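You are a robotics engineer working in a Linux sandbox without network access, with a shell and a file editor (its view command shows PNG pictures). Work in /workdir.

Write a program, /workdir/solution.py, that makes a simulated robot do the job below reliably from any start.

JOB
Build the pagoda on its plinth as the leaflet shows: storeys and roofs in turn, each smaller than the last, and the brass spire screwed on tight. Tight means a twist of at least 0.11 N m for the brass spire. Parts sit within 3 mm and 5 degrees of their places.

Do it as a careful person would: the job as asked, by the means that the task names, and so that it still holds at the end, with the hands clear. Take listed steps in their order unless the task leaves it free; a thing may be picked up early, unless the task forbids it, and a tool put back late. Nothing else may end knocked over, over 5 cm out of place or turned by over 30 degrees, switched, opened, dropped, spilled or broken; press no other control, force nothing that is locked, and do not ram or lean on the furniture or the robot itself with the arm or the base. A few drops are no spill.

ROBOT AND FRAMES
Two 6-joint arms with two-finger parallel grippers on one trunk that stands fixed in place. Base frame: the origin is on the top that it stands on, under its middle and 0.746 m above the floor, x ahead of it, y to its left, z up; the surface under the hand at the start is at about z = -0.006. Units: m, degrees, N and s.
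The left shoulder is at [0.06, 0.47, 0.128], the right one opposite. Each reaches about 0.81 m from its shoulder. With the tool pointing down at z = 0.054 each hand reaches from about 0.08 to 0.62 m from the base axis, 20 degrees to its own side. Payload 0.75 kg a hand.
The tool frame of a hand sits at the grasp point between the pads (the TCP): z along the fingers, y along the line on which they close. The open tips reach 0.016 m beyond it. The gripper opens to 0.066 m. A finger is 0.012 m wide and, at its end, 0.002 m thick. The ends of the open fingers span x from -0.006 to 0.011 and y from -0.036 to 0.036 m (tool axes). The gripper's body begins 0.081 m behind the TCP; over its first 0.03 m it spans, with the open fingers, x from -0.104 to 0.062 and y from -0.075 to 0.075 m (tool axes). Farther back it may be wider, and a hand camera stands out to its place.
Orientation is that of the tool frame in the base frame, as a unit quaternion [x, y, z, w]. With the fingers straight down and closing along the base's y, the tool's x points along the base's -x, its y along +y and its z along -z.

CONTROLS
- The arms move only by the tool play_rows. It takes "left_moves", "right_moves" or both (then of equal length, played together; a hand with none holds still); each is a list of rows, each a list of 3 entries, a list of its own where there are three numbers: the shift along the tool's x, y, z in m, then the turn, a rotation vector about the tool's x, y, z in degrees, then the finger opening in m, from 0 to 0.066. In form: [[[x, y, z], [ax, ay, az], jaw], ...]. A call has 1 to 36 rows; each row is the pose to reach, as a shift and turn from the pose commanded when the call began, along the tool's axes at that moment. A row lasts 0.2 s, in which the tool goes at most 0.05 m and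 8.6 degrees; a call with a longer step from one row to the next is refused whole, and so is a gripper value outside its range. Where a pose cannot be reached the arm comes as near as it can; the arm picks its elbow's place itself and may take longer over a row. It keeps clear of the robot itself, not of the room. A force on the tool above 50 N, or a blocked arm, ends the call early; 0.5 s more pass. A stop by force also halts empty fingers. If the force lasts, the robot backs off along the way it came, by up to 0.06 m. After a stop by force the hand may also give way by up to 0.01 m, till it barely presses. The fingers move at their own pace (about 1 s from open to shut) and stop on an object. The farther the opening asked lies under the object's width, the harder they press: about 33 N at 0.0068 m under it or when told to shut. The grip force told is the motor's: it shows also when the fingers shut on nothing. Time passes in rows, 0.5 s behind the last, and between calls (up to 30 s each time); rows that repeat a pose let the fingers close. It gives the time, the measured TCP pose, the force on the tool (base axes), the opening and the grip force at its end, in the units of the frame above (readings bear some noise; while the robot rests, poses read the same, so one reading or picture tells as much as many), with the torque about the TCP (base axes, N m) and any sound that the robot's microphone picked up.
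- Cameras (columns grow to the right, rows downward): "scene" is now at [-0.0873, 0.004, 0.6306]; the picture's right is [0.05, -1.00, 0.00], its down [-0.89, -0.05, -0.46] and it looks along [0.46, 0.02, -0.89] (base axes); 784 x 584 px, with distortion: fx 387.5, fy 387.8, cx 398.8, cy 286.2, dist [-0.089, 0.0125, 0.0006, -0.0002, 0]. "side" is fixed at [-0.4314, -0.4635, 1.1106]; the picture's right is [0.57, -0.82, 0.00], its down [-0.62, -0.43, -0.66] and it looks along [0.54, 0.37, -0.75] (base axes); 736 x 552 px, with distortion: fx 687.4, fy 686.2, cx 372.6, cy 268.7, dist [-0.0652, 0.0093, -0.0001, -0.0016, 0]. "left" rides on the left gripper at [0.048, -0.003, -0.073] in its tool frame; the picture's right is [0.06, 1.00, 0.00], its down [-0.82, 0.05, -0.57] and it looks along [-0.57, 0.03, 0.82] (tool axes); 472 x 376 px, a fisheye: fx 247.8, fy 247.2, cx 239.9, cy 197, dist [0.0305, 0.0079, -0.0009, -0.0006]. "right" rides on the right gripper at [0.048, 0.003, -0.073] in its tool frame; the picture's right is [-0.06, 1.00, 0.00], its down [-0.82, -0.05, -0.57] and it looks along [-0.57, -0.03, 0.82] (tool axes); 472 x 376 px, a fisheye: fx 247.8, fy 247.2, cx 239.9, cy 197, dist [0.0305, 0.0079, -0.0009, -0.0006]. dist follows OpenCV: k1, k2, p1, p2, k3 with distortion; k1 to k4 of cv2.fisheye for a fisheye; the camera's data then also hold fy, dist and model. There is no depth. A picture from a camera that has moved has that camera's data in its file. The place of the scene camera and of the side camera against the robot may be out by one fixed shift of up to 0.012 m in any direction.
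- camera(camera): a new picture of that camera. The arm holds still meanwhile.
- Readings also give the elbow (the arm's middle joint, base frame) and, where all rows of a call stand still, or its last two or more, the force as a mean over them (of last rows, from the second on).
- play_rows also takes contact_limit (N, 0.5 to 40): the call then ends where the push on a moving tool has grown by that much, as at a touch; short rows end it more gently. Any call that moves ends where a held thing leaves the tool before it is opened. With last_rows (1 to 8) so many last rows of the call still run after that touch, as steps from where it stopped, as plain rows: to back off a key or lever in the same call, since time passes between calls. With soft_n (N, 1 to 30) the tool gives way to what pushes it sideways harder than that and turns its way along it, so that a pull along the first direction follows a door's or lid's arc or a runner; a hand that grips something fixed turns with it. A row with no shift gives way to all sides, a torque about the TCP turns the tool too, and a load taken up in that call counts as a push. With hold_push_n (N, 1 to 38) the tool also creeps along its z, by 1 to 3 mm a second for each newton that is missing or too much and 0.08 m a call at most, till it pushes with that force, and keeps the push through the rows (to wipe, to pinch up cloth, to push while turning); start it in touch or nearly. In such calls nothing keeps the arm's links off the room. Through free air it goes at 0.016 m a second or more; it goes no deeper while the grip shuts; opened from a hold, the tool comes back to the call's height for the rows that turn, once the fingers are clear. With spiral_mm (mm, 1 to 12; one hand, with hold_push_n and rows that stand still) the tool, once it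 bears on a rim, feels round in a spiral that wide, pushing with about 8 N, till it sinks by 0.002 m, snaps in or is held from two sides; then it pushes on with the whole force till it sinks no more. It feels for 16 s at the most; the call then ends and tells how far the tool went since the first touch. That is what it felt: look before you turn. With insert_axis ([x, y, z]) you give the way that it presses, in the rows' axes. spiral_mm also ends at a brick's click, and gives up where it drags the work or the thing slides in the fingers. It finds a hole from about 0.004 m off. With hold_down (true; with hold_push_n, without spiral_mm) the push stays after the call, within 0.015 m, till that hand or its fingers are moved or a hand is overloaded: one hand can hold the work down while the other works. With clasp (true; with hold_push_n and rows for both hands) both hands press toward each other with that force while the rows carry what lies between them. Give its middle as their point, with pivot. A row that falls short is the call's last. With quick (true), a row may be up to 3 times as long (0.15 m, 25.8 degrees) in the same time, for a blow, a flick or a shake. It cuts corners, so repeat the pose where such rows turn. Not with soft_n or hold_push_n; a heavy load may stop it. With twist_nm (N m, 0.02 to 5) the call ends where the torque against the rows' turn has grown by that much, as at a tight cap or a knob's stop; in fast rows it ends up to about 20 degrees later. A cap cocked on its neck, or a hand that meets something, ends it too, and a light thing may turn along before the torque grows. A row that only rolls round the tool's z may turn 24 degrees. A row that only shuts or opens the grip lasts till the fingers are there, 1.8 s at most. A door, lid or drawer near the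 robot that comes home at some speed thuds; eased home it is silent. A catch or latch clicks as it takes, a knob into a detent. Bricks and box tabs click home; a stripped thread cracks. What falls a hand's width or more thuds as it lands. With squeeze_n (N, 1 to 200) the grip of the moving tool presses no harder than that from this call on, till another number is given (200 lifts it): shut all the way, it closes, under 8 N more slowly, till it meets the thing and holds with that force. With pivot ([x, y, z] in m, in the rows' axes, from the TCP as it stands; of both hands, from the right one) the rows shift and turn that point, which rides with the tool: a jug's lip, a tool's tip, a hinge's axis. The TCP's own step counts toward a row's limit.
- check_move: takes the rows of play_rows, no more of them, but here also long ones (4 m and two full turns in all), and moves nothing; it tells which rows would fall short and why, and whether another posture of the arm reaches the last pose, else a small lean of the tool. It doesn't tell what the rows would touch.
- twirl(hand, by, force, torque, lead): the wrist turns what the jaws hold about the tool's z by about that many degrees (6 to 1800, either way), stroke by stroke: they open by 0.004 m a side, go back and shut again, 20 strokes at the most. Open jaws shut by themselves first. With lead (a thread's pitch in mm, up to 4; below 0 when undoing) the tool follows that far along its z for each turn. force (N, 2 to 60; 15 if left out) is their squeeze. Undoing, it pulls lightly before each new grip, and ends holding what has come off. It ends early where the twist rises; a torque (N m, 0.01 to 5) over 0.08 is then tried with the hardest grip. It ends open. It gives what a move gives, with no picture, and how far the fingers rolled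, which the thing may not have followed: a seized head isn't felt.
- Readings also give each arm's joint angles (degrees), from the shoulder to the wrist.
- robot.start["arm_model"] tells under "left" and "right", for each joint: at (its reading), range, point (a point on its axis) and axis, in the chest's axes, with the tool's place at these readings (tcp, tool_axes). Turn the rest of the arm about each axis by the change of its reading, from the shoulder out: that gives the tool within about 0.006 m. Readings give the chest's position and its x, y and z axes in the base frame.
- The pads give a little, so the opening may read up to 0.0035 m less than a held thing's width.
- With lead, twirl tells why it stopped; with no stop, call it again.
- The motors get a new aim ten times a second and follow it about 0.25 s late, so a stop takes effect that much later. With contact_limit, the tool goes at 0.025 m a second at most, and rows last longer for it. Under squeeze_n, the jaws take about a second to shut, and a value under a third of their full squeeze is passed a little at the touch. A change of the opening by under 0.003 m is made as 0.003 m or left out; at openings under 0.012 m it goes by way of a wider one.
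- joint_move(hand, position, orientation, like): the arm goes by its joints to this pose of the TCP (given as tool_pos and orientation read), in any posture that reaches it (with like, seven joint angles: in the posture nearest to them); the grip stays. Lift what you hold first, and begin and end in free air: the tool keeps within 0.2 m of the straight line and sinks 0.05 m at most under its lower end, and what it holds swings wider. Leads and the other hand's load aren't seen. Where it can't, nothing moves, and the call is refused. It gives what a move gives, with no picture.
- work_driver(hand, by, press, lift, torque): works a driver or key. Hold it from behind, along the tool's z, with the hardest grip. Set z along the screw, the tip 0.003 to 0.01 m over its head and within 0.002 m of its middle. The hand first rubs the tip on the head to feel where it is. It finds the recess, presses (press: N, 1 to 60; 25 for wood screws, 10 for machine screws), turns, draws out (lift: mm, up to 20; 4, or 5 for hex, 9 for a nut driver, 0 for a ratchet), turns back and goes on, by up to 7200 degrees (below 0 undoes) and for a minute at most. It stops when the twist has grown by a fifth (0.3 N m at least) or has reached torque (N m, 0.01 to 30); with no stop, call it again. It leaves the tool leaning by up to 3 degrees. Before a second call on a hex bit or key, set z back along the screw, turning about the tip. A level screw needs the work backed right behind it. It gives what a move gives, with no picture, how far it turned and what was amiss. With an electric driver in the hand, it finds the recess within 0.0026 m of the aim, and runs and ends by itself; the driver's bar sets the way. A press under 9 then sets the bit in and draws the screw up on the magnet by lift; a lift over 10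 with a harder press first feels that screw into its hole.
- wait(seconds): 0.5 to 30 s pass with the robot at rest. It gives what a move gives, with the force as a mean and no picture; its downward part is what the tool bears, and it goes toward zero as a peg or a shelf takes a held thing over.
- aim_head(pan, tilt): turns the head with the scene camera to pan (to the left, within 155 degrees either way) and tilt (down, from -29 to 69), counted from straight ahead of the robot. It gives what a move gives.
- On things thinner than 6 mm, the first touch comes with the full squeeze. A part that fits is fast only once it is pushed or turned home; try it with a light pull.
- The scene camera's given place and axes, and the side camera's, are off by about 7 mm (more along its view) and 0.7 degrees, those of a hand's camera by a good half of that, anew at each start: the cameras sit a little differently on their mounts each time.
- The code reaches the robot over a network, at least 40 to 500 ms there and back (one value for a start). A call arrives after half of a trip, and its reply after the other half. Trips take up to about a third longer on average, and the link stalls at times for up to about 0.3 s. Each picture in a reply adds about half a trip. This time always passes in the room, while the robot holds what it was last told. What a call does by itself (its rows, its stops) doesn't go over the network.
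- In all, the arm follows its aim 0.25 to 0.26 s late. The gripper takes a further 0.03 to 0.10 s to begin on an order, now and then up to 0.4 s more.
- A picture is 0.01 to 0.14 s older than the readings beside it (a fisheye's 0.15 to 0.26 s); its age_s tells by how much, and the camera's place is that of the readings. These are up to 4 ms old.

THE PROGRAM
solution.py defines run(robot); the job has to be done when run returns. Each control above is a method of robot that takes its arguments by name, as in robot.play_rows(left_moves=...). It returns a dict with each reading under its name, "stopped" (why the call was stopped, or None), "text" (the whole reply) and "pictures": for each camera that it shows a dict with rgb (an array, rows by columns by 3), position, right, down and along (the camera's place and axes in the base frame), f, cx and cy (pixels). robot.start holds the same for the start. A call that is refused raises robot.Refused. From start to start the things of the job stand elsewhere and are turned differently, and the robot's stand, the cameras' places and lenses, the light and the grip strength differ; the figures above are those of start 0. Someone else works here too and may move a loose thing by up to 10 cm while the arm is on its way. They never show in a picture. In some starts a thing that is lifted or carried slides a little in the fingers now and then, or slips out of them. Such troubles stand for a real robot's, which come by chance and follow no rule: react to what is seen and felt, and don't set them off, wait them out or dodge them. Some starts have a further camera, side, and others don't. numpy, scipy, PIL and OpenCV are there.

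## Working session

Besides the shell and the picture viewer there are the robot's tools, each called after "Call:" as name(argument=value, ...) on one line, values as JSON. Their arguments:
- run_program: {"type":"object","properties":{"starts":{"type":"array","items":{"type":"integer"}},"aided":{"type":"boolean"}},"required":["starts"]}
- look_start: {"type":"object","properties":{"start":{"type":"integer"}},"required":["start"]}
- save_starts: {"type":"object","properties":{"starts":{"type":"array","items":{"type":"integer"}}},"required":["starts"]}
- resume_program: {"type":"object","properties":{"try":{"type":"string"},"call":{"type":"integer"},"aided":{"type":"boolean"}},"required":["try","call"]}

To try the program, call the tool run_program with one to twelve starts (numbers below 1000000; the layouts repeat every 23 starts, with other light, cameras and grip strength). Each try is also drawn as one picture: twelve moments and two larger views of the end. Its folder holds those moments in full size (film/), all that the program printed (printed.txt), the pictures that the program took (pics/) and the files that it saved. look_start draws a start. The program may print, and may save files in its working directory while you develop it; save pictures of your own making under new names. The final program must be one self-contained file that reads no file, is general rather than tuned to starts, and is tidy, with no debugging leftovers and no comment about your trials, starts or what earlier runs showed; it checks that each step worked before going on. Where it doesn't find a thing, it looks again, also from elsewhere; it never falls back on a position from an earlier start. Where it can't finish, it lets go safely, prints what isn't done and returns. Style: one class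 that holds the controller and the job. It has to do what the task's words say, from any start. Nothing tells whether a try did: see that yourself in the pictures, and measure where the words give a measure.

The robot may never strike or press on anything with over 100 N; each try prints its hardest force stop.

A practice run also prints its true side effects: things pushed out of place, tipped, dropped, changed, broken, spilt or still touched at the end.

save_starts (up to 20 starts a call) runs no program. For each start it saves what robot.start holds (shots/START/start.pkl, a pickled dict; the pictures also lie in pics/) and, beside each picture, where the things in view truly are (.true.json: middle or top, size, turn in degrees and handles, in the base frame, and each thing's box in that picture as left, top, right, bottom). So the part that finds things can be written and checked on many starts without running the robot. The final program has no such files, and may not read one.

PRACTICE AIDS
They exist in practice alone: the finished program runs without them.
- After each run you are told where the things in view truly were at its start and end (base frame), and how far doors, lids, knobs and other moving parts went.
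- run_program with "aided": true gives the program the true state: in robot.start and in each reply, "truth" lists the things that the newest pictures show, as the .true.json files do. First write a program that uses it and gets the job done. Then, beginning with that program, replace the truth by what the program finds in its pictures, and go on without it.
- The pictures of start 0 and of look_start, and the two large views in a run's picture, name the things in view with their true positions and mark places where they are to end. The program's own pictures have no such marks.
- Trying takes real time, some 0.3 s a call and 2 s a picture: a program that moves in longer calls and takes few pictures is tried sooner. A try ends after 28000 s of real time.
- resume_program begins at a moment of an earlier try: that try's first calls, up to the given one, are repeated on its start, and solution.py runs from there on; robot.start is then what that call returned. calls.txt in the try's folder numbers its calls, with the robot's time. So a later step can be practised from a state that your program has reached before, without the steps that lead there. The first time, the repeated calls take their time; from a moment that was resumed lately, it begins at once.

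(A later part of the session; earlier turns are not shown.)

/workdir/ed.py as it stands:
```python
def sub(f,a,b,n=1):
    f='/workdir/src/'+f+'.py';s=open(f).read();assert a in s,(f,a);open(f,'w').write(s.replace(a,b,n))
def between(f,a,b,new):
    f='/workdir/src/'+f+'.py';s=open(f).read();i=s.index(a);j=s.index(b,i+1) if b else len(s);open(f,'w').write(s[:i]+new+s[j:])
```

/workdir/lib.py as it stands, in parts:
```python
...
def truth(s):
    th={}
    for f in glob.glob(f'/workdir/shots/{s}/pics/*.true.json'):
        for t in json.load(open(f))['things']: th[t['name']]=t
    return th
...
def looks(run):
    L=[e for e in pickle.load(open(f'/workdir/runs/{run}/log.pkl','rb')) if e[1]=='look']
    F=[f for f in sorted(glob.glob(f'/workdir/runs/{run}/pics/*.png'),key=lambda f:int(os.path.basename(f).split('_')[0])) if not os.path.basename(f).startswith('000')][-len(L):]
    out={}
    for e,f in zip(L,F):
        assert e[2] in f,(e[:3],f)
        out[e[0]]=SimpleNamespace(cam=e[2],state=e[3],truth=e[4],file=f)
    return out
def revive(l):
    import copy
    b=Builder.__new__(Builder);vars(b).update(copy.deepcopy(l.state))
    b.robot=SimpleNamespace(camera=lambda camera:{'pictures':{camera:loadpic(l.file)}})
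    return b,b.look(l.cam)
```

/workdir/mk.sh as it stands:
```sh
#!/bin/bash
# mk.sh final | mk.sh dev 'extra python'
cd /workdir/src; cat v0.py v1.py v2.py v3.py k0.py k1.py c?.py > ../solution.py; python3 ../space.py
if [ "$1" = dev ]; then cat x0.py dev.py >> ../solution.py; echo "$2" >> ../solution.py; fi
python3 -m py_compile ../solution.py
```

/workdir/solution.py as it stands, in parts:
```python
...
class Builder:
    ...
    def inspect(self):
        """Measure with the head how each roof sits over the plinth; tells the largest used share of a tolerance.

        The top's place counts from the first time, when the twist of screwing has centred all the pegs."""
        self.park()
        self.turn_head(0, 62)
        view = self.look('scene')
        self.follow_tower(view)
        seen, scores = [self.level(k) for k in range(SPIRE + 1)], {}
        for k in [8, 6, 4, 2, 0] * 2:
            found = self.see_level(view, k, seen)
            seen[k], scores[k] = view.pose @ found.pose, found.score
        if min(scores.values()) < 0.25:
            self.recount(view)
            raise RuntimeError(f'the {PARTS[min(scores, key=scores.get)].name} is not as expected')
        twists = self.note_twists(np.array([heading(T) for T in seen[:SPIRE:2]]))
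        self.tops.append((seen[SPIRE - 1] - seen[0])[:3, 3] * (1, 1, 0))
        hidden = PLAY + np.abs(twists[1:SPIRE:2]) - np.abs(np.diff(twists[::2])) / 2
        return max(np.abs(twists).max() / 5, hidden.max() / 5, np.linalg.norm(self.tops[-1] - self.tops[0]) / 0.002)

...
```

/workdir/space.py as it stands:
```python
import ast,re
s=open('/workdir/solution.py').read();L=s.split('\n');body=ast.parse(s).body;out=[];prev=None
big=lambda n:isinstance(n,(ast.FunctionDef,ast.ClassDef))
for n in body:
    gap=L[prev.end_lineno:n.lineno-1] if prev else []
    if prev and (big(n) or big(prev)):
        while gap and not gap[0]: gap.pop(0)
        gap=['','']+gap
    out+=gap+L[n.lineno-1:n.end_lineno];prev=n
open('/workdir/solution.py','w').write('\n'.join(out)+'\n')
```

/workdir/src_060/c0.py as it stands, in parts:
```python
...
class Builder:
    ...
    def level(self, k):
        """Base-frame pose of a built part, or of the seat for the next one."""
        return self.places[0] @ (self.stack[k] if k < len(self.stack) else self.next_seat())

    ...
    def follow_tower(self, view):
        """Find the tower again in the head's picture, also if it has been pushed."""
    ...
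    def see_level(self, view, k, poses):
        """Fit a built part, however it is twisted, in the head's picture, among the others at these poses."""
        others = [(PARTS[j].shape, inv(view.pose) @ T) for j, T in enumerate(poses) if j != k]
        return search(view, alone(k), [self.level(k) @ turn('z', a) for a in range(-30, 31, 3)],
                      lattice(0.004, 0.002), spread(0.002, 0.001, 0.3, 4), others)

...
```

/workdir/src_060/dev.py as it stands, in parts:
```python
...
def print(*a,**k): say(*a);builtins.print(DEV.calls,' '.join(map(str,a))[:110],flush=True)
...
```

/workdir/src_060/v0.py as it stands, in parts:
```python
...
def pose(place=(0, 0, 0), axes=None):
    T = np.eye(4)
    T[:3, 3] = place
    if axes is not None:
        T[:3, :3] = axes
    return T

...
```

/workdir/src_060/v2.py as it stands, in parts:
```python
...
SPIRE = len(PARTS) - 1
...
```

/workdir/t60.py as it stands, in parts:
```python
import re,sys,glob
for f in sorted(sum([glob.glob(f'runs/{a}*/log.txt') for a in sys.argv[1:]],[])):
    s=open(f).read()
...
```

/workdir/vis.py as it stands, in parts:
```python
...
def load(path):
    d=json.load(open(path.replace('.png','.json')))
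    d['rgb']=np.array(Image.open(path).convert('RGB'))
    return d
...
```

```bash
cd /workdir && cat lib.py | head -60; for d in runs/05[589]_* runs/060_*; do grep -H ' inspect' $d/log.txt | cut -c1-200 | sed 's/\/log.txt//; s/runs\///' | awk '{print substr($0,1,170)}'; done | head -100
```

```text
import os
os.environ['OPENBLAS_NUM_THREADS']='1'
for _f in ['v0','v1','v2','v3','k0','k1','CLASS','x0']:
    exec(compile(''.join(open(f).read() for f in sorted(__import__('glob').glob('/workdir/src/'+('c?' if _f=='CLASS' else _f)+'.py'))),_f,'exec'))
import glob,json,sys,time
from PIL import Image
def truth(s):
    th={}
    for f in glob.glob(f'/workdir/shots/{s}/pics/*.true.json'):
        for t in json.load(open(f))['things']: th[t['name']]=t
    return th
def startof(s): return pickle.load(open(f'/workdir/shots/{s}/start.pkl','rb'))
def loadpic(path):
    d=json.load(open(path.replace('.png','.json')));d['rgb']=np.array(Image.open(path).convert('RGB'));return d
def draw(v,os,scale=2,gam=.7):
    im=cv2.resize((255*(v.rgb/255.)**gam).astype(np.uint8),None,fx=scale,fy=scale,interpolation=cv2.INTER_CUBIC)
    for i,o in enumerate(os):
        for u,w in o: cv2.circle(im,(int(round((u+.5)*scale-.5)),int(round((w+.5)*scale-.5))),int(scale>2.5),[(0,255,0),(0,255,255),(255,0,255)][i%3],-1)
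    return im
def looks(run):
    L=[e for e in pickle.load(open(f'/workdir/runs/{run}/log.pkl','rb')) if e[1]=='look']
    F=[f for f in sorted(glob.glob(f'/workdir/runs/{run}/pics/*.png'),key=lambda f:int(os.path.basename(f).split('_')[0])) if not os.path.basename(f).startswith('000')][-len(L):]
    out={}
    for e,f in zip(L,F):
        assert e[2] in f,(e[:3],f)
        out[e[0]]=SimpleNamespace(cam=e[2],state=e[3],truth=e[4],file=f)
    return out
def revive(l):
    import copy
    b=Builder.__new__(Builder);vars(b).update(copy.deepcopy(l.state))
    b.robot=SimpleNamespace(camera=lambda camera:{'pictures':{camera:loadpic(l.file)}})
    return b,b.look(l.cam)
055_start264:547 inspect 4.03 [0. 0.] [0. 0.] 0.59 0.59 0.55 0.37 0.55 0.55 0.60 0.55 0.37 0.54 0.55 [ -3.1  -6.1  -7.6  -9.  -11.5 -14.1 -17.1 -20.2] [-3, -5, -8, -9, 0,
055_start264:565 inspect 0.76 [-0.49  0.54] [0. 1.] 0.61 0.68 0.57 0.41 0.52 0.60 0.68 0.57 0.41 0.52 0.60 [-0.4 -0.8 -0.7 -0.7  0.2  1.1  1.   0.9] [1, 0, 1, 2, 0, 1, 2,
055_start267:610 inspect 4.90 [0. 0.] [0. 0.] 0.58 0.52 0.53 0.56 0.59 0.58 0.53 0.53 0.56 0.59 0.58 [ -3.1  -6.3  -9.  -11.7 -14.9 -18.  -21.3 -24.5] [-3, -6, -9, -12, -
055_start267:631 inspect 2.04 [1.31 0.59] [1. 0.] 0.54 0.62 0.53 0.55 0.60 0.57 0.61 0.52 0.57 0.59 0.57 [2.4 4.9 6.3 7.8 7.5 7.3 7.4 7.5] [3, 5, 7, 8, 9, 7, 7, 7] true [
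055_start267:649 inspect 0.74 [0.07 0.79] [ 0. -1.] 0.59 0.65 0.56 0.52 0.54 0.54 0.65 0.55 0.52 0.54 0.54 [ 0.2  0.4 -0.3 -0.9 -0.9 -0.8 -0.9 -0.9] [0, 0, 0, -1, -1, -1,
055_start276:532 inspect 3.05 [0. 0.] [0. 0.] 0.43 0.54 0.57 0.52 0.70 0.71 0.74 0.56 0.52 0.70 0.71 0.74 [ -3.3  -6.5  -8.6 -10.6 -13.  -15.3 -13.6 -12. ] [-3, -6, -7, -
055_start276:554 inspect 2.48 [ 0.67 -0.48] [0. 0.] 0.56 0.62 0.61 0.45 0.58 0.71 0.64 0.62 0.47 0.61 0.71 [ 2.9  5.9  7.7  9.5  9.8 10.   9.6  9.2] [3, 6, 7, 10, 9, 10, 
055_start276:575 inspect 0.63 [-0.49  0.23] [-1.  0.] 0.63 0.60 0.61 0.56 0.68 0.77 0.59 0.61 0.55 0.68 0.77 [ 1.3  2.7  1.5  0.2  0.  -0.2 -0.3 -0.4] [3, 3, 1, 0, 0, 0, 
055_start277:673 inspect 4.68 [0. 0.] [0. 0.] 0.56 0.56 0.48 0.41 0.45 0.63 0.56 0.49 0.41 0.45 0.63 [ -2.7  -5.3  -8.6 -11.9 -15.2 -18.5 -21.  -23.4] [-3, -6, -9, -12, -
055_start277:692 inspect 0.66 [-0.08 -0.54] [ 0. -1.] 0.56 0.57 0.52 0.44 0.45 0.66 0.57 0.52 0.45 0.45 0.66 [-0.5 -1.1 -0.7 -0.4 -0.2  0.1 -0.1 -0.3] [1, -1, -1, 0, 0, 0
055_start278:532 inspect 4.08 [0. 0.] [0. 0.] 0.58 0.57 0.53 0.53 0.65 0.58 0.58 0.53 0.53 0.65 0.58 [ -2.8  -5.7  -8.5 -11.4 -14.4 -17.5 -18.1 -18.8] [-3, -6, -9, -12, -
055_start278:553 inspect 1.80 [0.56 1.88] [2. 2.] 0.57 0.59 0.49 0.59 0.54 0.58 0.59 0.50 0.58 0.53 0.59 [2.3 4.5 5.  5.5 5.8 6.1 6.3 6.5] [2, 5, 4, 6, 6, 6, 6, 6] true [
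055_start278:571 inspect 0.96 [ 1.21 -1.48] [ 2. -1.] 0.62 0.54 0.50 0.62 0.56 0.58 0.55 0.50 0.62 0.56 0.58 [0.7 1.5 1.2 0.9 1.4 1.9 1.6 1.3] [0, 2, 0, 0, 0, 1, 1, 0] tr
055_start278:590 inspect 0.61 [0.77 0.42] [2. 0.] 0.63 0.57 0.47 0.62 0.60 0.57 0.59 0.48 0.62 0.59 0.57 [-0.1 -0.1 -0.8 -1.5 -0.9 -0.2 -0.5 -0.8] [0, 0, -1, -2, -2, 0, -
055_start279:563 inspect 4.63 [0. 0.] [0. 0.] 0.60 0.64 0.43 0.47 0.57 0.55 0.65 0.44 0.47 0.57 0.56 [ -3.1  -6.2  -9.7 -13.3 -15.  -16.8 -20.  -23.1] [-3, -6, -9, -12, -
055_start279:581 inspect 0.63 [-0.38 -1.09] [ 0. -1.] 0.54 0.54 0.49 0.55 0.56 0.59 0.55 0.49 0.55 0.55 0.59 [-0.6 -1.3 -0.5  0.2  0.5  0.9  0.6  0.2] [1, -1, -1, 1, 1, 1
055_start280:601 inspect 4.48 [0. 0.] [0. 0.] 0.67 0.57 0.64 0.59 0.54 0.76 0.60 0.62 0.60 0.54 0.76 [ -2.7  -5.5  -8.  -10.5 -13.5 -16.5 -19.4 -22.4] [-3, -6, -8, -11, -
055_start280:619 inspect 0.72 [-0.16  0.21] [0. 0.] 0.67 0.62 0.55 0.52 0.56 0.76 0.64 0.56 0.55 0.57 0.72 [-0.2 -0.5 -1.1 -1.8 -0.5  0.7  0.7  0.7] [1, -1, -1, -1, -1, 0
055_start281:585 inspect 2.69 [0. 0.] [0. 0.] 0.54 0.56 0.59 0.63 0.68 0.75 0.56 0.60 0.63 0.68 0.75 [ -3.   -6.   -9.3 -12.5 -11.5 -10.6  -8.7  -6.8] [-3, -6, -9, -12, -
055_start281:604 inspect 0.73 [-1.03  0.33] [0. 0.] 0.64 0.50 0.62 0.55 0.69 0.79 0.53 0.60 0.55 0.69 0.79 [-0.4 -0.8 -0.8 -0.7 -0.9 -1.1 -0.4  0.3] [-1, -1, -1, -1, 1, -
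055_start283:617 inspect 2.92 [0. 0.] [-1.  0.] 0.56 0.50 0.50 0.57 0.63 0.56 0.51 0.50 0.56 0.63 0.56 [ -2.2  -4.5  -6.9  -9.4  -9.2  -9.1 -11.8 -14.6] [-2, -4, -7, -9, 
055_start283:636 inspect 0.75 [0.15 0.67] [0. 1.] 0.60 0.55 0.65 0.60 0.55 0.54 0.55 0.66 0.60 0.55 0.54 [-0.2 -0.4 -0.2  0.1  0.5  1.   0.9  0.9] [0, 0, 0, 1, 0, 1, 1, 1
058_start282:625 inspect 3.94 [0. 0.] [0. 0.] 0.53 0.49 0.52 0.55 0.51 0.56 0.48 0.51 0.55 0.51 0.56 [ -3.3  -6.6  -8.2  -9.9 -12.9 -15.9 -17.8 -19.7] [-3, -6, -7, -10, -
058_start282:644 inspect 0.79 [0.81 1.36] [1. 1.] 0.58 0.56 0.54 0.55 0.61 0.58 0.55 0.54 0.55 0.61 0.58 [-0.4 -0.8  0.1  1.   1.2  1.3  1.2  1. ] [-3, -1, -1, 1, 1, 0, 0
058_start284:615 inspect 3.95 [0. 0.] [0. 0.] 0.56 0.58 0.49 0.53 0.53 0.48 0.58 0.49 0.53 0.53 0.48 [ -2.8  -5.7  -7.5  -9.3 -12.1 -14.9 -17.3 -19.7] [-3, -6, -7, -9, -1
058_start284:632 inspect 0.59 [-0.44  0.27] [-1.  0.] 0.58 0.60 0.50 0.54 0.57 0.53 0.62 0.52 0.54 0.61 0.53 [ 0.   0.1 -0.3 -0.7  0.2  1.   0.5  0. ] [0, -1, -1, -1, 1, 
058_start285:566 inspect 4.14 [0. 0.] [0. 0.] 0.58 0.52 0.54 0.49 0.63 0.62 0.52 0.54 0.50 0.64 0.62 [ -3.   -6.   -8.1 -10.1 -12.2 -14.2 -17.4 -20.7] [0, -6, -8, -11, -1
058_start285:584 inspect 1.22 [1.53 1.89] [2. 1.] 0.61 0.55 0.51 0.57 0.61 0.67 0.57 0.51 0.55 0.62 0.67 [ 0.1  0.2  0.8  1.3  1.   0.6  0.2 -0.1] [0, 0, 1, 1, -2, 0, 0, 
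058_start285:602 inspect 1.00 [1.86 0.72] [2. 0.] 0.61 0.55 0.52 0.57 0.60 0.65 0.57 0.52 0.56 0.63 0.65 [0.1 0.1 0.1 0.  0.4 0.8 0.4 0. ] [0, 0, 0, 0, 0, 0, 0, 0] true [
058_start285:621 inspect 0.60 [0.02 0.09] [ 1. -1.] 0.62 0.60 0.51 0.58 0.61 0.69 0.60 0.51 0.57 0.62 0.69 [ 0.   0.1 -0.9 -1.9 -1.  -0.1  0.   0.2] [0, -1, -1, -2, -2, 0
058_start286:625 inspect 4.28 [0. 0.] [-1.  0.] 0.62 0.57 0.53 0.60 0.61 0.69 0.57 0.52 0.61 0.60 0.69 [ -2.8  -5.6  -8.5 -11.5 -14.5 -17.6 -19.5 -21.4] [-3, -6, -9, -12,
058_start286:647 inspect 1.85 [1.44 0.49] [1. 1.] 0.60 0.67 0.58 0.59 0.59 0.62 0.67 0.63 0.60 0.60 0.62 [1.5 3.1 4.6 6.1 6.4 6.7 6.5 6.3] [1, 3, 5, 7, 7, 7, 7, 6] true [
058_start286:667 inspect 0.70 [-0.23  0.68] [-1.  1.] 0.66 0.71 0.66 0.57 0.57 0.63 0.71 0.66 0.57 0.57 0.63 [ 0.   0.  -0.3 -0.6 -0.9 -1.1 -0.7 -0.4] [-2, 1, 0, 0, 0, 0,
058_start287:551 inspect 4.80 [0. 0.] [0. 0.] 0.67 0.63 0.59 0.59 0.56 0.57 0.64 0.58 0.59 0.56 0.57 [ -3.2  -6.4  -9.2 -12.  -15.1 -18.1 -21.1 -24. ] [-3, -6, -9, -12, 6
058_start287:568 inspect 0.87 [-0.95  0.75] [-1.  1.] 0.65 0.66 0.59 0.62 0.56 0.56 0.66 0.58 0.62 0.56 0.56 [-1.  -1.9 -1.7 -1.5 -0.5  0.5  0.8  1.1] [1, -2, -2, 0, 6, 0
058_start287:585 inspect 0.86 [ 0.23 -0.05] [0. 0.] 0.64 0.62 0.62 0.62 0.57 0.55 0.62 0.64 0.62 0.58 0.55 [-1.1 -2.3 -1.8 -1.4 -0.2  1.   0.5 -0.1] [0, -2, -2, 0, 6, 1, 
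058_start290:640 inspect 4.23 [0. 0.] [0. 1.] 0.61 0.57 0.55 0.58 0.63 0.65 0.57 0.55 0.58 0.63 0.65 [ -3.   -6.1  -9.  -12.  -14.9 -17.8 -19.5 -21.2] [-3, -6, -9, -12, -
058_start290:657 inspect 1.23 [ 1.53 -1.91] [2. 0.] 0.62 0.72 0.66 0.57 0.43 0.56 0.72 0.68 0.57 0.44 0.57 [-1.  -2.  -1.   0.   0.5  0.9  0.5  0.1] [-1, -2, -1, 1, 1, 1,
058_start290:674 inspect 0.84 [ 1.41 -0.  ] [1. 2.] 0.63 0.69 0.67 0.57 0.47 0.57 0.69 0.67 0.57 0.46 0.57 [-1.2 -2.4 -1.9 -1.3 -1.1 -0.9 -0.7 -0.5] [-1, -2, -2, -1, -1, 
058_start291:643 inspect 4.01 [0. 0.] [0. 0.] 0.55 0.58 0.49 0.52 0.46 0.53 0.58 0.48 0.52 0.46 0.53 [ -2.5  -5.1  -8.1 -11.1 -14.1 -17.1 -18.3 -19.4] [-3, -6, -9, -11, -
058_start291:663 inspect 1.09 [ 1.91 -1.06] [ 1. -2.] 0.57 0.55 0.62 0.60 0.42 0.51 0.56 0.62 0.58 0.43 0.52 [-0.1 -0.1  0.   0.2  0.7  1.3  0.9  0.5] [0, 0, -1, 0, 1, 1,
058_start291:681 inspect 0.61 [-0.08 -0.37] [-1. -1.] 0.58 0.60 0.55 0.59 0.42 0.53 0.60 0.55 0.59 0.42 0.53 [ 1.   1.9  1.  -0.   0.2  0.5  0.3  0.1] [1, 2, 0, 0, 0, 0, 
058_start293:624 inspect 4.87 [0. 0.] [0. 0.] 0.64 0.56 0.57 0.64 0.63 0.59 0.55 0.56 0.64 0.63 0.59 [ -3.3  -6.6  -9.5 -12.5 -15.6 -18.6 -21.5 -24.4] [-3, -6, -9, -12, -
058_start293:643 inspect 1.08 [0.24 2.15] [1. 2.] 0.64 0.63 0.66 0.66 0.62 0.59 0.63 0.66 0.65 0.62 0.59 [-1.3 -2.5 -1.2  0.2  0.2  0.2  0.9  1.6] [0, -1, 0, 1, 1, 1, 2, 
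058_start293:664 inspect 0.72 [-0.12  1.43] [0. 1.] 0.66 0.59 0.66 0.66 0.59 0.58 0.59 0.66 0.66 0.59 0.58 [-0.6 -1.2 -0.4  0.4  0.8  1.2  0.8  0.5] [0, -1, -1, 1, 2, 2, 
058_start294:622 inspect 4.03 [0. 0.] [0. 0.] 0.61 0.59 0.48 0.56 0.67 0.64 0.58 0.48 0.56 0.67 0.64 [ -3.2  -6.3  -8.6 -10.8 -13.6 -16.4 -18.3 -20.1] [-3, -6, -7, -10, -
058_start294:641 inspect 0.81 [0.03 0.35] [0. 0.] 0.61 0.56 0.56 0.52 0.67 0.66 0.56 0.56 0.52 0.68 0.66 [-0.6 -1.1 -1.1 -1.1 -1.5 -1.8 -0.8  0.1] [1, -1, 0, 0, 0, -1, -1
058_start296:599 inspect 3.80 [0. 0.] [ 0. -1.] 0.63 0.57 0.54 0.53 0.63 0.63 0.57 0.55 0.54 0.63 0.63 [ -2.7  -5.3  -8.  -10.6 -12.1 -13.6 -16.3 -19. ] [-3, -6, -9, -12,
058_start296:617 inspect 0.86 [-1.18  0.42] [-2.  0.] 0.65 0.68 0.53 0.61 0.61 0.66 0.67 0.54 0.60 0.63 0.66 [-0.3 -0.7  0.3  1.4  1.4  1.5  1.2  0.8] [-2, -1, -1, 1, 1, 
058_start297:767 inspect 3.88 [0. 0.] [0. 0.] 0.65 0.69 0.68 0.62 0.54 0.55 0.69 0.68 0.62 0.54 0.55 [ -3.1  -6.2  -8.7 -11.3 -13.  -14.7 -17.  -19.4] [-3, -6, -9, -11, -
058_start297:785 inspect 0.63 [ 0.91 -0.4 ] [0. 0.] 0.62 0.62 0.60 0.63 0.56 0.54 0.62 0.60 0.63 0.56 0.54 [-0.7 -1.3 -0.8 -0.2 -0.1  0.   0.1  0.3] [-1, -1, 0, 0, 1, 1, 
058_start298:675 inspect 4.70 [0. 0.] [0. 0.] 0.57 0.45 0.44 0.55 0.58 0.58 0.46 0.44 0.56 0.58 0.58 [ -2.8  -5.6  -8.7 -11.8 -14.4 -17.1 -20.3 -23.5] [-3, -6, -8, -11, -
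058_start298:692 inspect 0.64 [ 1.04 -0.67] [0. 0.] 0.58 0.50 0.43 0.53 0.57 0.62 0.50 0.43 0.54 0.58 0.62 [ 0.5  1.   0.7  0.3 -0.  -0.3  0.6  1.5] [1, 1, 1, 0, -1, 1, 1
059_start288:616 inspect 2.33 [0. 0.] [0. 0.] 0.55 0.65 0.58 0.57 0.65 0.71 0.68 0.59 0.56 0.65 0.71 [ -3.1  -6.1  -8.9 -11.7  -9.3  -7.   -6.8  -6.7] [-3, -6, -9, -12, -
059_start288:634 inspect 0.71 [-1.35  0.45] [-1.  1.] 0.69 0.70 0.59 0.65 0.65 0.72 0.70 0.59 0.65 0.65 0.72 [-0.8 -1.6 -0.9 -0.2 -0.8 -1.3 -0.6  0.1] [-1, -1, -1, 0, 0, 
059_start289:579 inspect 3.11 [0. 0.] [ 1. -1.] 0.64 0.69 0.62 0.56 0.62 0.72 0.69 0.62 0.56 0.62 0.72 [ -2.8  -5.5  -8.3 -11.1 -11.1 -11.1 -13.3 -15.5] [-3, -5, -8, -11,
059_start289:598 inspect 0.82 [-0.8  -0.05] [ 1. -1.] 0.62 0.64 0.61 0.47 0.65 0.69 0.63 0.60 0.47 0.66 0.69 [-0.7 -1.4 -0.7  0.   0.6  1.2  1.4  1.6] [-3, -1, -1, 1, 1, 
059_start292:628 inspect 3.59 [0. 0.] [0. 1.] 0.62 0.60 0.60 0.65 0.61 0.58 0.62 0.62 0.65 0.60 0.58 [ -2.7  -5.3  -7.9 -10.5 -12.8 -15.  -16.1 -17.1] [-3, -6, -9, -12, -
059_start292:647 inspect 0.69 [-0.06 -1.07] [0. 0.] 0.65 0.62 0.59 0.60 0.63 0.60 0.61 0.59 0.59 0.63 0.59 [-0.4 -0.8 -0.1  0.5  0.9  1.3  0.7  0.1] [-3, -1, -1, 0, -1, 1
059_start295:554 inspect 3.66 [0. 0.] [-1.  0.] 0.62 0.60 0.57 0.60 0.50 0.59 0.61 0.57 0.60 0.51 0.59 [ -2.6  -5.3  -6.9  -8.5 -11.1 -13.8 -16.  -18.3] [-3, -6, -6, -9, 
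059_start295:572 inspect 0.68 [0.71 0.94] [0. 1.] 0.58 0.53 0.51 0.61 0.55 0.55 0.54 0.53 0.61 0.54 0.54 [-0.1 -0.2  0.1  0.5  1.1  1.6  0.8 -0. ] [-1, -1, 0, 0, 0, 1, 1,
059_start299:529 inspect 4.16 [0. 0.] [ 0. -1.] 0.61 0.60 0.47 0.58 0.54 0.65 0.61 0.47 0.59 0.53 0.65 [ -3.1  -6.1  -9.1 -12.  -14.5 -17.  -18.9 -20.8] [-3, -6, -9, -12,
059_start299:549 inspect 0.87 [ 1.29 -1.18] [ 1. -1.] 0.64 0.63 0.52 0.48 0.52 0.67 0.64 0.52 0.49 0.52 0.67 [-0.6 -1.2 -1.  -0.8 -0.5 -0.2 -0.5 -0.9] [-1, 0, 0, 1, 1, 1,
059_start299:568 inspect 0.73 [-0.43 -1.05] [-1. -1.] 0.65 0.67 0.52 0.47 0.52 0.67 0.67 0.52 0.47 0.52 0.67 [-0.1 -0.3  0.1  0.4  0.7  1.1  0.9  0.8] [-1, 1, 1, 1, 2, 2,
059_start300:682 inspect 4.44 [0. 0.] [0. 1.] 0.56 0.56 0.45 0.49 0.50 0.61 0.56 0.44 0.48 0.48 0.61 [ -2.8  -5.5  -8.3 -11.1 -13.4 -15.6 -18.9 -22.2] [-3, -6, -7, -10, -
059_start300:700 inspect 0.68 [-0.38 -0.6 ] [0. 0.] 0.55 0.50 0.46 0.46 0.48 0.62 0.52 0.45 0.46 0.47 0.62 [-0.1 -0.3  0.3  0.9  0.7  0.5  0.2 -0. ] [1, -1, 0, 1, 1, 0, 0
059_start309:617 inspect 4.71 [0. 0.] [0. 0.] 0.60 0.53 0.55 0.58 0.60 0.66 0.54 0.52 0.58 0.60 0.66 [ -3.1  -6.1  -8.9 -11.7 -14.6 -17.4 -20.5 -23.5] [-3, -6, -9, -12, -
059_start309:638 inspect 1.71 [0.28 2.2 ] [0. 1.] 0.57 0.64 0.61 0.47 0.53 0.53 0.64 0.61 0.47 0.54 0.53 [1.6 3.3 4.4 5.5 5.6 5.7 5.7 5.7] [0, 3, 3, 5, 4, 5, 4, 5] true [
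059_start309:657 inspect 0.74 [-0.71 -1.09] [-1. -1.] 0.62 0.59 0.64 0.48 0.51 0.55 0.59 0.64 0.48 0.52 0.55 [ 0.6  1.1  1.   0.8 -0.1 -0.9 -0.1  0.8] [-1, 1, 0, 0, -1, -
059_start313:617 inspect 2.82 [0. 0.] [0. 0.] 0.54 0.66 0.57 0.58 0.52 0.48 0.66 0.61 0.63 0.52 0.48 [ -2.8  -5.7  -8.4 -11.2 -12.6 -14.1 -12.5 -10.9] [-3, -6, -9, -12, -
059_start313:634 inspect 1.05 [0.6 2. ] [0. 0.] 0.59 0.67 0.57 0.70 0.52 0.49 0.66 0.57 0.71 0.52 0.48 [-0.1 -0.3  0.4  1.1  0.5  0.   0.6  1.1] [-3, -1, -2, 0, 0, -1, 1,
059_start313:653 inspect 0.75 [0.07 0.73] [-1. -1.] 0.58 0.68 0.54 0.70 0.53 0.49 0.68 0.55 0.70 0.53 0.49 [-0.7 -1.3 -0.4  0.6  0.9  1.1  1.   0.8] [-3, -3, -2, -1, 0, -
059_start314:645 inspect 3.78 [0. 0.] [1. 1.] 0.57 0.58 0.57 0.63 0.58 0.53 0.57 0.57 0.63 0.58 0.53 [ -2.7  -5.4  -7.8 -10.2 -13.5 -16.8 -16.4 -16. ] [-3, -6, -8, -11, -
059_start314:662 inspect 0.88 [ 0.71 -1.62] [1. 0.] 0.62 0.62 0.54 0.70 0.60 0.52 0.62 0.55 0.70 0.59 0.52 [-0.3 -0.5  0.4  1.3  1.5  1.6  1.   0.4] [1, -1, 0, 0, 1, 1, 1
059_start314:681 inspect 0.82 [-0.32  0.46] [0. 2.] 0.60 0.60 0.56 0.72 0.63 0.49 0.61 0.57 0.72 0.63 0.49 [-0.7 -1.3 -1.3 -1.2 -0.9 -0.7 -0.1  0.4] [0, -2, -2, -2, -2, -
059_start316:643 inspect 4.00 [0. 0.] [0. 0.] 0.54 0.48 0.53 0.56 0.55 0.49 0.49 0.53 0.56 0.55 0.49 [ -3.   -6.   -8.9 -11.8 -14.5 -17.1 -17.6 -18.1] [-3, -6, -9, -12, -
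059_start316:662 inspect 0.63 [-0.23  1.23] [0. 0.] 0.60 0.58 0.63 0.52 0.52 0.50 0.58 0.63 0.52 0.52 0.50 [-0.3 -0.7 -0.1  0.5  0.1 -0.4  0.1  0.6] [-1, -1, 0, 0, -1, -1
059_start320:737 inspect 0.85 [0. 0.] [-1.  1.] 0.63 0.64 0.63 0.60 0.59 0.51 0.63 0.63 0.60 0.59 0.51 [-0.2 -0.4 -0.6 -0.8 -0.8 -0.8 -2.5 -4.2] [0, 0, 0, 0, 0, 0, -2, -4
059_start320:757 inspect 0.85 [-0.92 -0.57] [-2.  1.] 0.63 0.63 0.65 0.57 0.59 0.51 0.63 0.65 0.56 0.58 0.51 [-0.7 -1.3 -1.8 -2.2 -1.6 -1.  -0.5  0. ] [0, -1, -2, -2, -2,
059_start321:702 inspect 2.31 [0. 0.] [0. 1.] 0.53 0.60 0.53 0.51 0.56 0.52 0.60 0.52 0.51 0.56 0.52 [ -2.4  -4.9  -8.2 -11.5  -9.8  -8.   -7.5  -7. ] [-2, -5, -7, -10, -
059_start321:722 inspect 0.61 [ 0.84 -0.76] [0. 1.] 0.58 0.60 0.50 0.59 0.61 0.54 0.59 0.50 0.59 0.61 0.54 [-0.2 -0.3 -0.1  0.2 -0.2 -0.6 -0.4 -0.1] [0, 0, 0, 1, 1, 1, 1,
060_start320:780 inspect 4.27 [0. 0.] [0. 0.] 0.64 0.67 0.67 0.62 0.58 0.53 0.67 0.68 0.62 0.59 0.53 [ -2.5  -5.1  -8.  -10.9 -13.8 -16.7 -19.  -21.4] [-2, -5, -8, -11, -
060_start320:799 inspect 0.67 [-0.75 -0.73] [-1. -1.] 0.62 0.61 0.63 0.57 0.57 0.53 0.61 0.63 0.57 0.57 0.53 [0.1 0.2 0.3 0.4 0.8 1.1 0.7 0.2] [0, 0, 1, 0, 1, 2, 1, 0] tr
060_start322:570 inspect 2.93 [0. 0.] [0. 0.] 0.63 0.66 0.56 0.59 0.66 0.75 0.66 0.56 0.59 0.66 0.75 [ -2.7  -5.4  -5.8  -6.2  -9.  -11.7 -12.1 -12.5] [-3, -5, -8, -7, -1
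060_start322:589 inspect 0.91 [ 0.85 -1.61] [ 1. -1.] 0.66 0.66 0.61 0.55 0.61 0.72 0.67 0.60 0.55 0.61 0.72 [-0.7 -1.3 -1.2 -1.1 -1.1 -1.2 -1.4 -1.5] [-1, -1, -1, -1, -1
060_start322:607 inspect 0.84 [1.17 1.2 ] [1. 1.] 0.66 0.67 0.57 0.58 0.61 0.71 0.68 0.57 0.58 0.61 0.71 [-0.1 -0.2 -0.1 -0.  -0.1 -0.3 -0.1  0.2] [0, 0, 0, 0, 0, 0, 0, 0
060_start324:545 inspect 4.22 [0. 0.] [1. 0.] 0.67 0.66 0.59 0.58 0.58 0.58 0.66 0.60 0.58 0.58 0.58 [ -2.5  -5.   -7.8 -10.7 -12.9 -15.2 -18.2 -21.1] [-3, -6, -9, -11, -
060_start324:564 inspect 0.87 [-0.15 -0.66] [ 1. -1.] 0.64 0.64 0.64 0.56 0.57 0.64 0.64 0.64 0.56 0.57 0.64 [-0.  -0.1  0.1  0.2  0.8  1.4  1.8  2.2] [-1, -1, 0, -1, -1,
060_start324:583 inspect 0.59 [ 0.83 -0.23] [1. 0.] 0.63 0.66 0.63 0.57 0.59 0.65 0.66 0.62 0.57 0.59 0.64 [ 0.   0.1  0.3  0.6 -0.1 -0.9 -0.1  0.6] [-1, -1, -1, 0, -2, -
060_start326:660 inspect 4.51 [0. 0.] [0. 0.] 0.60 0.54 0.50 0.52 0.47 0.63 0.55 0.50 0.47 0.47 0.64 [ -3.   -6.   -8.4 -10.8 -13.6 -16.4 -19.5 -22.6] [-3, -6, -9, -11, -
060_start326:677 inspect 0.82 [-0.21  1.63] [-1.  2.] 0.62 0.57 0.48 0.58 0.52 0.71 0.58 0.48 0.60 0.52 0.71 [ 0.1  0.2 -0.2 -0.6 -1.  -1.3 -0.6  0.2] [0, 0, 0, 0, -1, -2
060_start328:652 inspect 4.30 [0. 0.] [0. 0.] 0.58 0.56 0.56 0.60 0.64 0.55 0.56 0.56 0.60 0.64 0.55 [ -3.   -5.9  -7.7  -9.5 -12.1 -14.7 -18.1 -21.5] [-3, -6, -7, -10, -
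060_start328:671 inspect 1.06 [1.53 1.46] [2. 2.] 0.63 0.61 0.66 0.66 0.66 0.57 0.61 0.67 0.66 0.66 0.57 [-0.1 -0.2  0.5  1.3  1.4  1.6  1.3  1. ] [0, 0, 0, 1, 1, 1, 1, 1
060_start328:692 inspect 0.62 [-0.33  0.42] [0. 0.] 0.62 0.59 0.54 0.59 0.67 0.57 0.59 0.54 0.59 0.67 0.57 [-0.  -0.1  0.1  0.2  0.5  0.9  0.5  0.2] [0, 0, 0, 0, 1, 0, 0,
060_start330:649 inspect 4.59 [0. 0.] [0. 0.] 0.62 0.61 0.47 0.54 0.66 0.67 0.61 0.47 0.54 0.66 0.67 [ -3.   -5.9  -8.9 -11.9 -14.6 -17.2 -20.1 -23. ] [-3, -6, -8, -11, -
060_start330:666 inspect 0.90 [1.59 0.83] [1. 1.] 0.62 0.58 0.61 0.59 0.58 0.70 0.60 0.63 0.59 0.64 0.71 [0.1 0.1 0.5 0.9 0.6 0.3 0.9 1.6] [1, 1, 1, 0, 0, 0, 1, 1] true [
060_start330:684 inspect 0.83 [-0.27  1.28] [-1.  2.] 0.60 0.59 0.63 0.53 0.61 0.69 0.60 0.63 0.53 0.64 0.69 [-0.4 -0.8 -1.  -1.2 -1.5 -1.8 -0.7  0.5] [-1, -1, -1, -1, -1
060_start332:596 inspect 4.51 [0. 0.] [0. 0.] 0.63 0.57 0.60 0.57 0.60 0.67 0.58 0.60 0.56 0.61 0.67 [ -3.1  -6.3  -8.6 -10.9 -13.6 -16.3 -19.5 -22.6] [-3, -5, -7, -10, -
060_start332:614 inspect 0.60 [ 0.98 -0.22] [1. 0.] 0.62 0.69 0.55 0.53 0.54 0.59 0.70 0.58 0.52 0.55 0.59 [-0.7 -1.5 -0.7  0.1  0.1  0.1  0.3  0.4] [0, 0, -1, 1, 1, 2, 1
060_start334:582 inspect 4.38 [0. 0.] [0. 0.] 0.67 0.62 0.62 0.61 0.62 0.62 0.63 0.63 0.62 0.63 0.62 [ -2.9  -5.9  -8.6 -11.4 -14.7 -17.9 -19.9 -21.9] [-3, -6, -9, -12, -
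```

```bash
cd /workdir && cat > t62.py <<'EOF'
from lib import *
import re
from multiprocessing import Pool
def f(d):
    run=d[5:]
    s=open(d+'/log.txt').read()
    calls=[int(x) for x in re.findall(r'(\d+) inspect',s)]
    if not calls: return run,[]
    try: L=looks(run)
    except Exception as e: return run,[]
    out=[]
    for c in calls:
        if c not in L or NAMES[8] not in L[c].truth: continue
        b,view=revive(L[c])
        b.follow_tower(view)
        seen=[b.level(k) for k in range(SPIRE+1)]
        for k in [8,6,4,2,0]*2:
            found=b.see_level(view,k,seen);seen[k]=view.pose@found.pose
        tr=[np.r_[L[c].truth[NAMES[k]]['centre'],L[c].truth[NAMES[k]]['yaw']] for k in range(10)]
        out.append((c,np.array(seen),np.array(tr),view.pose,b.table))
    return run,out
if __name__=='__main__':
    ds=sorted(d for a in ('04[6-9]','05','060') for d in glob.glob(f'runs/{a}*') if os.path.exists(d+'/log.pkl'))
    R=dict(Pool(4).map(f,ds))
    pickle.dump(R,open('insp.pkl','wb'))
    print(len(R),sum(map(len,R.values())))
EOF
time python3 t62.py
cat > t63.py <<'EOF'
import pickle,numpy as np
np.set_printoptions(precision=2,suppress=True,linewidth=170)
R=pickle.load(open('insp.pkl','rb'))
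A=[];D=[];T0=[];E=[]
for run,o in R.items():
    if len(o)<2: continue
    e=np.array([(s[:9:2,:2,3]-t[:9:2,:2])*1e3 for c,s,t,_,_ in o])
    t0=(o[0][2][8,:2]-o[0][2][0,:2])*1e3
    A+=list(e[:,4]-e[:,0]);D+=list((e[1:,4]-e[1:,0])-(e[0,4]-e[0,0])-t0);T0.append(t0);E+=list(e[1:]-e[0])
    print(run,(e[:,4]-e[:,0]).round(1).tolist(),t0,(o[0][1][:9:2,2,3]-o[0][4]-[0,.061,.119,.177,.235])*1e3)
print('abs',np.mean(A,0),np.std(A,0));print('ref',np.mean(D,0),np.std(D,0));print('t0',np.std(T0,0));print(np.mean(E,0),np.std(E,0))
EOF
python3 t63.py | tail -60
```

```text
multiprocessing.pool.RemoteTraceback: 
"""
Traceback (most recent call last):
  File "/workdir/t62.py", line 19, in f
    tr=[np.r_[L[c].truth[NAMES[k]]['centre'],L[c].truth[NAMES[k]]['yaw']] for k in range(10)]
              ~~~~~~~~~~^^^^^^^^^^
KeyError: 'second largest pagoda storey'
"""

The above exception was the direct cause of the following exception:

Traceback (most recent call last):
  File "/workdir/t62.py", line 24, in <module>
    R=dict(Pool(4).map(f,ds))
           ~~~~~~~~~~~^^^^^^
KeyError: 'second largest pagoda storey'

real	2m38.519s
user	5m7.268s
sys	0m5.596s
Traceback (most recent call last):
  File "/workdir/t63.py", line 3, in <module>
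    R=pickle.load(open('insp.pkl','rb'))
                  ~~~~^^^^^^^^^^^^^^^^^
FileNotFoundError: [Errno 2] No such file or directory: 'insp.pkl'
```

```bash
cd /workdir && sed -i "s/for k in range(10)\]/if NAMES[k] in L[c].truth else np.full(4,np.nan) for k in range(10)]/" t62.py && time python3 t62.py && python3 t63.py | tail -60
```

```text
69 149
052_start273 [[-2.1, -0.3], [-2.3, -0.5]] [0. 0.] [-0.09 -0.25 -0.27 -0.39 -0.52]
052_start274 [[3.2, -0.6], [2.8, -0.4]] [0. 1.] [-0.36 -0.63 -0.29 -0.24 -0.69]
052_start275 [[1.4, -1.5], [0.6, -0.8]] [0. 1.] [ 0.   -0.16 -0.4   0.06 -0.01]
055_start264 [[1.0, 0.1], [0.5, -0.3]] [0. 0.] [-0.19  0.14  0.08 -0.24  0.2 ]
055_start267 [[-0.1, -0.8], [0.2, -0.2], [-0.0, 1.0]] [0. 0.] [-0.26 -0.28  0.07 -0.37 -0.41]
055_start276 [[2.6, -0.7], [3.3, -1.2], [3.1, -0.5]] [0. 0.] [-0.1  -0.02  0.17 -0.19 -0.11]
055_start277 [[0.9, -0.7], [0.8, -0.3]] [0. 0.] [-0.19 -0.24 -0.38 -0.47 -0.53]
055_start278 [[0.2, -0.2], [-1.2, -0.3], [-0.6, -0.7], [-1.0, 0.2]] [0. 0.] [-0.14 -0.33 -0.28 -0.6  -0.45]
055_start279 [[1.4, -1.0], [1.0, -1.1]] [0. 0.] [-0.17 -0.1   0.16 -0.02 -0.12]
055_start280 [[3.2, 0.3], [3.1, 0.5]] [0. 0.] [-0.14  0.13  0.18  0.01  0.06]
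055_start281 [[-0.4, -0.9], [-1.5, -0.6]] [0. 0.] [-0.07 -0.32 -0.22 -0.51 -0.68]
055_start283 [[3.0, 3.2], [2.2, 2.9]] [-1.  0.] [ 0.06 -0.35 -0.19 -0.27 -0.55]
058_start282 [[3.4, -0.2], [3.3, 0.2]] [0. 0.] [-0.05 -0.14 -0.51 -0.45 -0.81]
058_start284 [[0.8, -1.1], [1.3, -0.8]] [0. 0.] [-0.31 -0.39 -0.41 -0.48 -0.24]
058_start285 [[2.2, -0.1], [1.7, 0.8], [2.0, 0.6], [1.2, 1.0]] [0. 0.] [-0.15  0.02 -0.06  0.04 -0.14]
058_start286 [[4.9, -0.3], [4.3, -0.8], [4.6, -0.6]] [-1.  0.] [-0.19  0.18 -0.02 -0.11 -0.11]
058_start287 [[2.0, 0.1], [2.0, -0.1], [2.2, 0.1]] [0. 0.] [-0.3   0.04  0.19  0.06  0.27]
058_start290 [[1.0, -2.2], [0.5, -3.1], [1.4, -3.2]] [0. 1.] [-0.31 -0.28 -0.21 -0.19 -0.48]
058_start291 [[1.3, 1.4], [2.2, 2.4], [2.2, 2.1]] [0. 0.] [-0.13 -0.22  0.08  0.07  0.61]
058_start293 [[1.8, 0.1], [1.0, 0.3], [1.6, 0.5]] [0. 0.] [-0.19  0.15 -0.4  -0.33 -0.45]
058_start294 [[2.7, 0.2], [2.8, 0.6]] [0. 0.] [-0.19 -0.31 -0.28 -0.12 -0.11]
058_start296 [[-0.9, -0.5], [-0.1, -1.1]] [ 0. -1.] [-0.24 -0.21 -0.13 -0.5  -0.37]
058_start297 [[3.0, 0.0], [3.9, -0.4]] [0. 0.] [-0.27 -0.26  0.03 -0.21  0.05]
058_start298 [[2.7, 0.5], [3.8, -0.2]] [0. 0.] [-0.3  -0.67 -0.61 -1.16 -0.53]
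059_start288 [[2.5, 0.0], [2.2, -0.5]] [0. 0.] [-0.1   0.28  0.11 -0.18 -0.01]
059_start289 [[1.0, 0.1], [0.2, 0.0]] [ 1. -1.] [-0.14 -0.34  0.09 -0.42 -0.12]
059_start292 [[4.3, -2.2], [4.3, -2.3]] [0. 1.] [0.3  0.23 0.2  0.44 0.59]
059_start295 [[-0.3, 0.6], [-0.6, 0.6]] [-1.  0.] [-0.09 -0.18 -0.2  -0.09 -0.14]
059_start299 [[-0.2, 0.3], [0.1, -0.9], [0.4, -0.8]] [ 0. -1.] [-0.29  0.17  0.3   0.32  0.58]
059_start300 [[0.5, -2.4], [0.1, -2.0]] [0. 1.] [-0.08 -0.53 -0.61 -0.69 -0.97]
059_start309 [[4.3, -0.2], [4.6, 1.0], [4.6, -0.3]] [0. 0.] [-0.23 -0.1   0.09  0.18  0.25]
059_start313 [[3.4, 0.4], [4.0, 2.4], [4.5, 2.1]] [0. 0.] [-0.31 -0.22 -0.22 -0.09 -0.14]
059_start314 [[-0.7, -0.5], [-0.0, -1.1], [-0.1, -1.0]] [1. 1.] [-0.24 -0.17 -0.1  -0.45 -0.01]
059_start316 [[1.1, -0.6], [0.9, 0.7]] [0. 0.] [-0.23 -0.34 -0.33 -0.36 -0.2 ]
059_start320 [[4.0, 0.5], [4.1, -0.1]] [-1.  1.] [-0.32 -0.63 -0.19 -0.25 -0.54]
059_start321 [[3.7, -0.2], [4.6, -0.9]] [0. 1.] [-0.27 -0.28 -0.23 -0.16  0.09]
060_start320 [[4.3, -0.5], [4.6, -0.2]] [0. 0.] [-0.04 -0.65 -0.25 -0.45 -0.58]
060_start322 [[0.4, 0.1], [0.2, -0.6], [0.5, 0.3]] [0. 0.] [-0.28 -0.06  0.05  0.09  0.18]
060_start324 [[-0.4, -0.5], [-0.6, -0.1], [0.4, -0.7]] [1. 0.] [-0.35 -0.02 -0.12 -0.51 -0.56]
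060_start326 [[2.6, -0.0], [3.4, -0.4]] [0. 0.] [-0.22 -0.26 -0.2   0.05  0.24]
060_start328 [[4.3, -0.1], [3.8, -0.7], [3.9, 0.3]] [0. 0.] [-0.18 -0.59 -0.36  0.1  -0.76]
060_start330 [[1.1, 0.5], [1.7, 0.3], [1.8, -0.2]] [0. 0.] [-0.2  -0.17 -0.24 -0.41  0.22]
060_start332 [[4.9, -0.6], [4.8, -0.9]] [0. 0.] [-0.11  0.34 -0.02  0.11  0.12]
060_start334 [[2.6, -0.2], [1.7, 0.0]] [0. 0.] [-0.3  -0.25 -0.03 -0.31  0.05]
060_start336 [[-0.1, 0.6], [-0.9, 1.7]] [-1.  0.] [-0.41  0.05  0.1  -0.17  0.07]
060_start339 [[0.1, -1.0], [0.7, 0.0], [0.4, -0.3]] [0. 1.] [-0.25 -0.37 -0.46 -0.08  0.24]
060_start342 [[1.2, -2.0], [0.8, -1.5]] [-1.  0.] [-0.32 -0.2  -0.16 -0.32 -0.48]
060_start344 [[2.4, -0.2], [2.9, -0.7]] [ 0. -1.] [-0.12 -0.14 -0.51 -0.36 -0.39]
abs [ 1.65 -0.24] [1.73 0.96]
ref [ 0.03 -0.03] [0.6  0.83]
t0 [0.39 0.53]
[[ 0.04 -0.06]
 [ 0.02  0.05]
 [ 0.1   0.06]
 [ 0.02  0.07]
 [ 0.05  0.06]] [[0.28 0.52]
 [0.47 0.47]
 [0.59 0.59]
 [0.51 0.44]
 [0.51 0.43]]
real	2m50.262s
user	5m27.263s
sys	0m5.505s
```

```bash
cd /workdir && cat > t64.py <<'EOF'
import pickle,numpy as np
np.set_printoptions(precision=2,suppress=True,linewidth=170)
R=pickle.load(open('insp.pkl','rb'))
X=[];Y=[]
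for run,o in R.items():
    if len(o)<2: continue
    for c,s,t,_,_ in o[1:]:
        X.append((s[:9:2,:2,3]-o[0][1][:9:2,:2,3])*1e3);Y.append((t[8,:2]-t[0,:2])*1e3)
X=np.array(X);Y=np.array(Y);print(len(X),Y.std(0))
for w in ([-1,0,0,0,1],[-.8,-.4,0,.4,.8],[0,-1.33,0,0,1.33],[-.5,-.64,0,.2,.94],[-.5,-.5,0,0,1]):
    e=np.einsum('k,nka->na',w,X)-Y;print(w,e.std(0),np.abs(e).max(0))
A=(X[:,:4]-X[:,4:]).transpose(0,2,1).reshape(-1,4);w=np.linalg.lstsq(A,Y.ravel(),rcond=None)[0];print(w,-w.sum(),(A@w-Y.ravel()).std())
EOF
python3 t64.py
```

```text
91 [1.01 1.05]
[-1, 0, 0, 0, 1] [0.6  0.83] [1.8  2.35]
[-0.8, -0.4, 0, 0.4, 0.8] [0.61 0.75] [1.81 1.97]
[0, -1.33, 0, 0, 1.33] [0.88 0.85] [2.64 2.34]
[-0.5, -0.64, 0, 0.2, 0.94] [0.65 0.7 ] [1.74 1.9 ]
[-0.5, -0.5, 0, 0, 1] [0.65 0.71] [1.69 1.91]
[-0.62 -0.36 -0.01  0.33] 0.6533664716698445 0.6549555050234842
```

```bash
cd /workdir && grep -n -B3 -A3 joint_move runs/061_start405/calls.txt | head -80; python3 - <<'EOF'
exec(open('ed.py').read())
sub('c2',"""        self.tops.append((seen[SPIRE - 1] - seen[0])[:3, 3] * (1, 1, 0))
""","""        self.tops.append(np.polyfit(np.linspace(0, 1, 5), [T[:3, 3] for T in seen[:SPIRE:2]], 1)[0] * (1, 1, 0))
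""")
sub('c2',"self.tops[0]) / 0.002)","self.tops[0]) / 0.0017)")
EOF
./mk.sh final; awk 'length>120' solution.py; diff solution.py final_061.py
```

```text
1:1 0.9 s joint_move
2-2 2.2 s play_rows
3-3 4.3 s play_rows
4-4 4.5 s camera
5-5 6.5 s play_rows
6-6 6.7 s camera
7:7 8.2 s joint_move
8-8 9.5 s play_rows
9-9 11.2 s play_rows
10-10 11.4 s camera
--
26-26 36.4 s play_rows
27-27 36.6 s camera
28-28 39.9 s play_rows
29:29 41.0 s joint_move
30-30 45.7 s play_rows
31-31 47.4 s play_rows
32-32 47.6 s camera
--
91-91 146.9 s play_rows
92-92 147.1 s camera
93-93 151.3 s play_rows
94:94 152.2 s joint_move
95-95 156.6 s play_rows
96-96 156.7 s camera
97-97 162.7 s play_rows
--
105-105 174.0 s play_rows
106-106 175.7 s play_rows
107-107 177.2 s play_rows
108:108 178.2 s joint_move
109-109 181.7 s play_rows
110-110 181.9 s camera
111-111 188.1 s play_rows
--
160-160 272.4 s play_rows
161-161 274.2 s play_rows
162-162 274.3 s camera
163:163 275.5 s joint_move
164-164 279.2 s play_rows
165:165 280.3 s joint_move
166-166 284.8 s play_rows
167-167 285.0 s camera
168-168 285.4 s camera
--
274-274 471.7 s play_rows
275-275 471.9 s camera
276-276 476.0 s play_rows
277:277 477.1 s joint_move
278-278 481.2 s play_rows
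279-279 481.4 s camera
280-280 481.8 s camera
--
298-298 509.0 s play_rows
299-299 509.2 s camera
300-300 513.7 s play_rows
301:301 514.6 s joint_move
302-302 518.7 s play_rows
303-303 518.9 s camera
304-304 523.6 s play_rows
--
670-670 1228.9 s play_rows
671-671 1230.8 s play_rows
672-672 1232.5 s play_rows
673:673 1233.4 s joint_move
674-674 1237.6 s play_rows
675-675 1237.8 s camera
676:676 1240.8 s joint_move
677-677 1244.8 s play_rows
678-678 1245.0 s camera
679-679 1246.8 s play_rows
1753c1753
<         self.tops.append(np.polyfit(np.linspace(0, 1, 5), [T[:3, 3] for T in seen[:SPIRE:2]], 1)[0] * (1, 1, 0))
---
>         self.tops.append((seen[SPIRE - 1] - seen[0])[:3, 3] * (1, 1, 0))
1755c1755
<         return max(np.abs(twists).max() / 5, hidden.max() / 5, np.linalg.norm(self.tops[-1] - self.tops[0]) / 0.0017)
---
>         return max(np.abs(twists).max() / 5, hidden.max() / 5, np.linalg.norm(self.tops[-1] - self.tops[0]) / 0.002)
```

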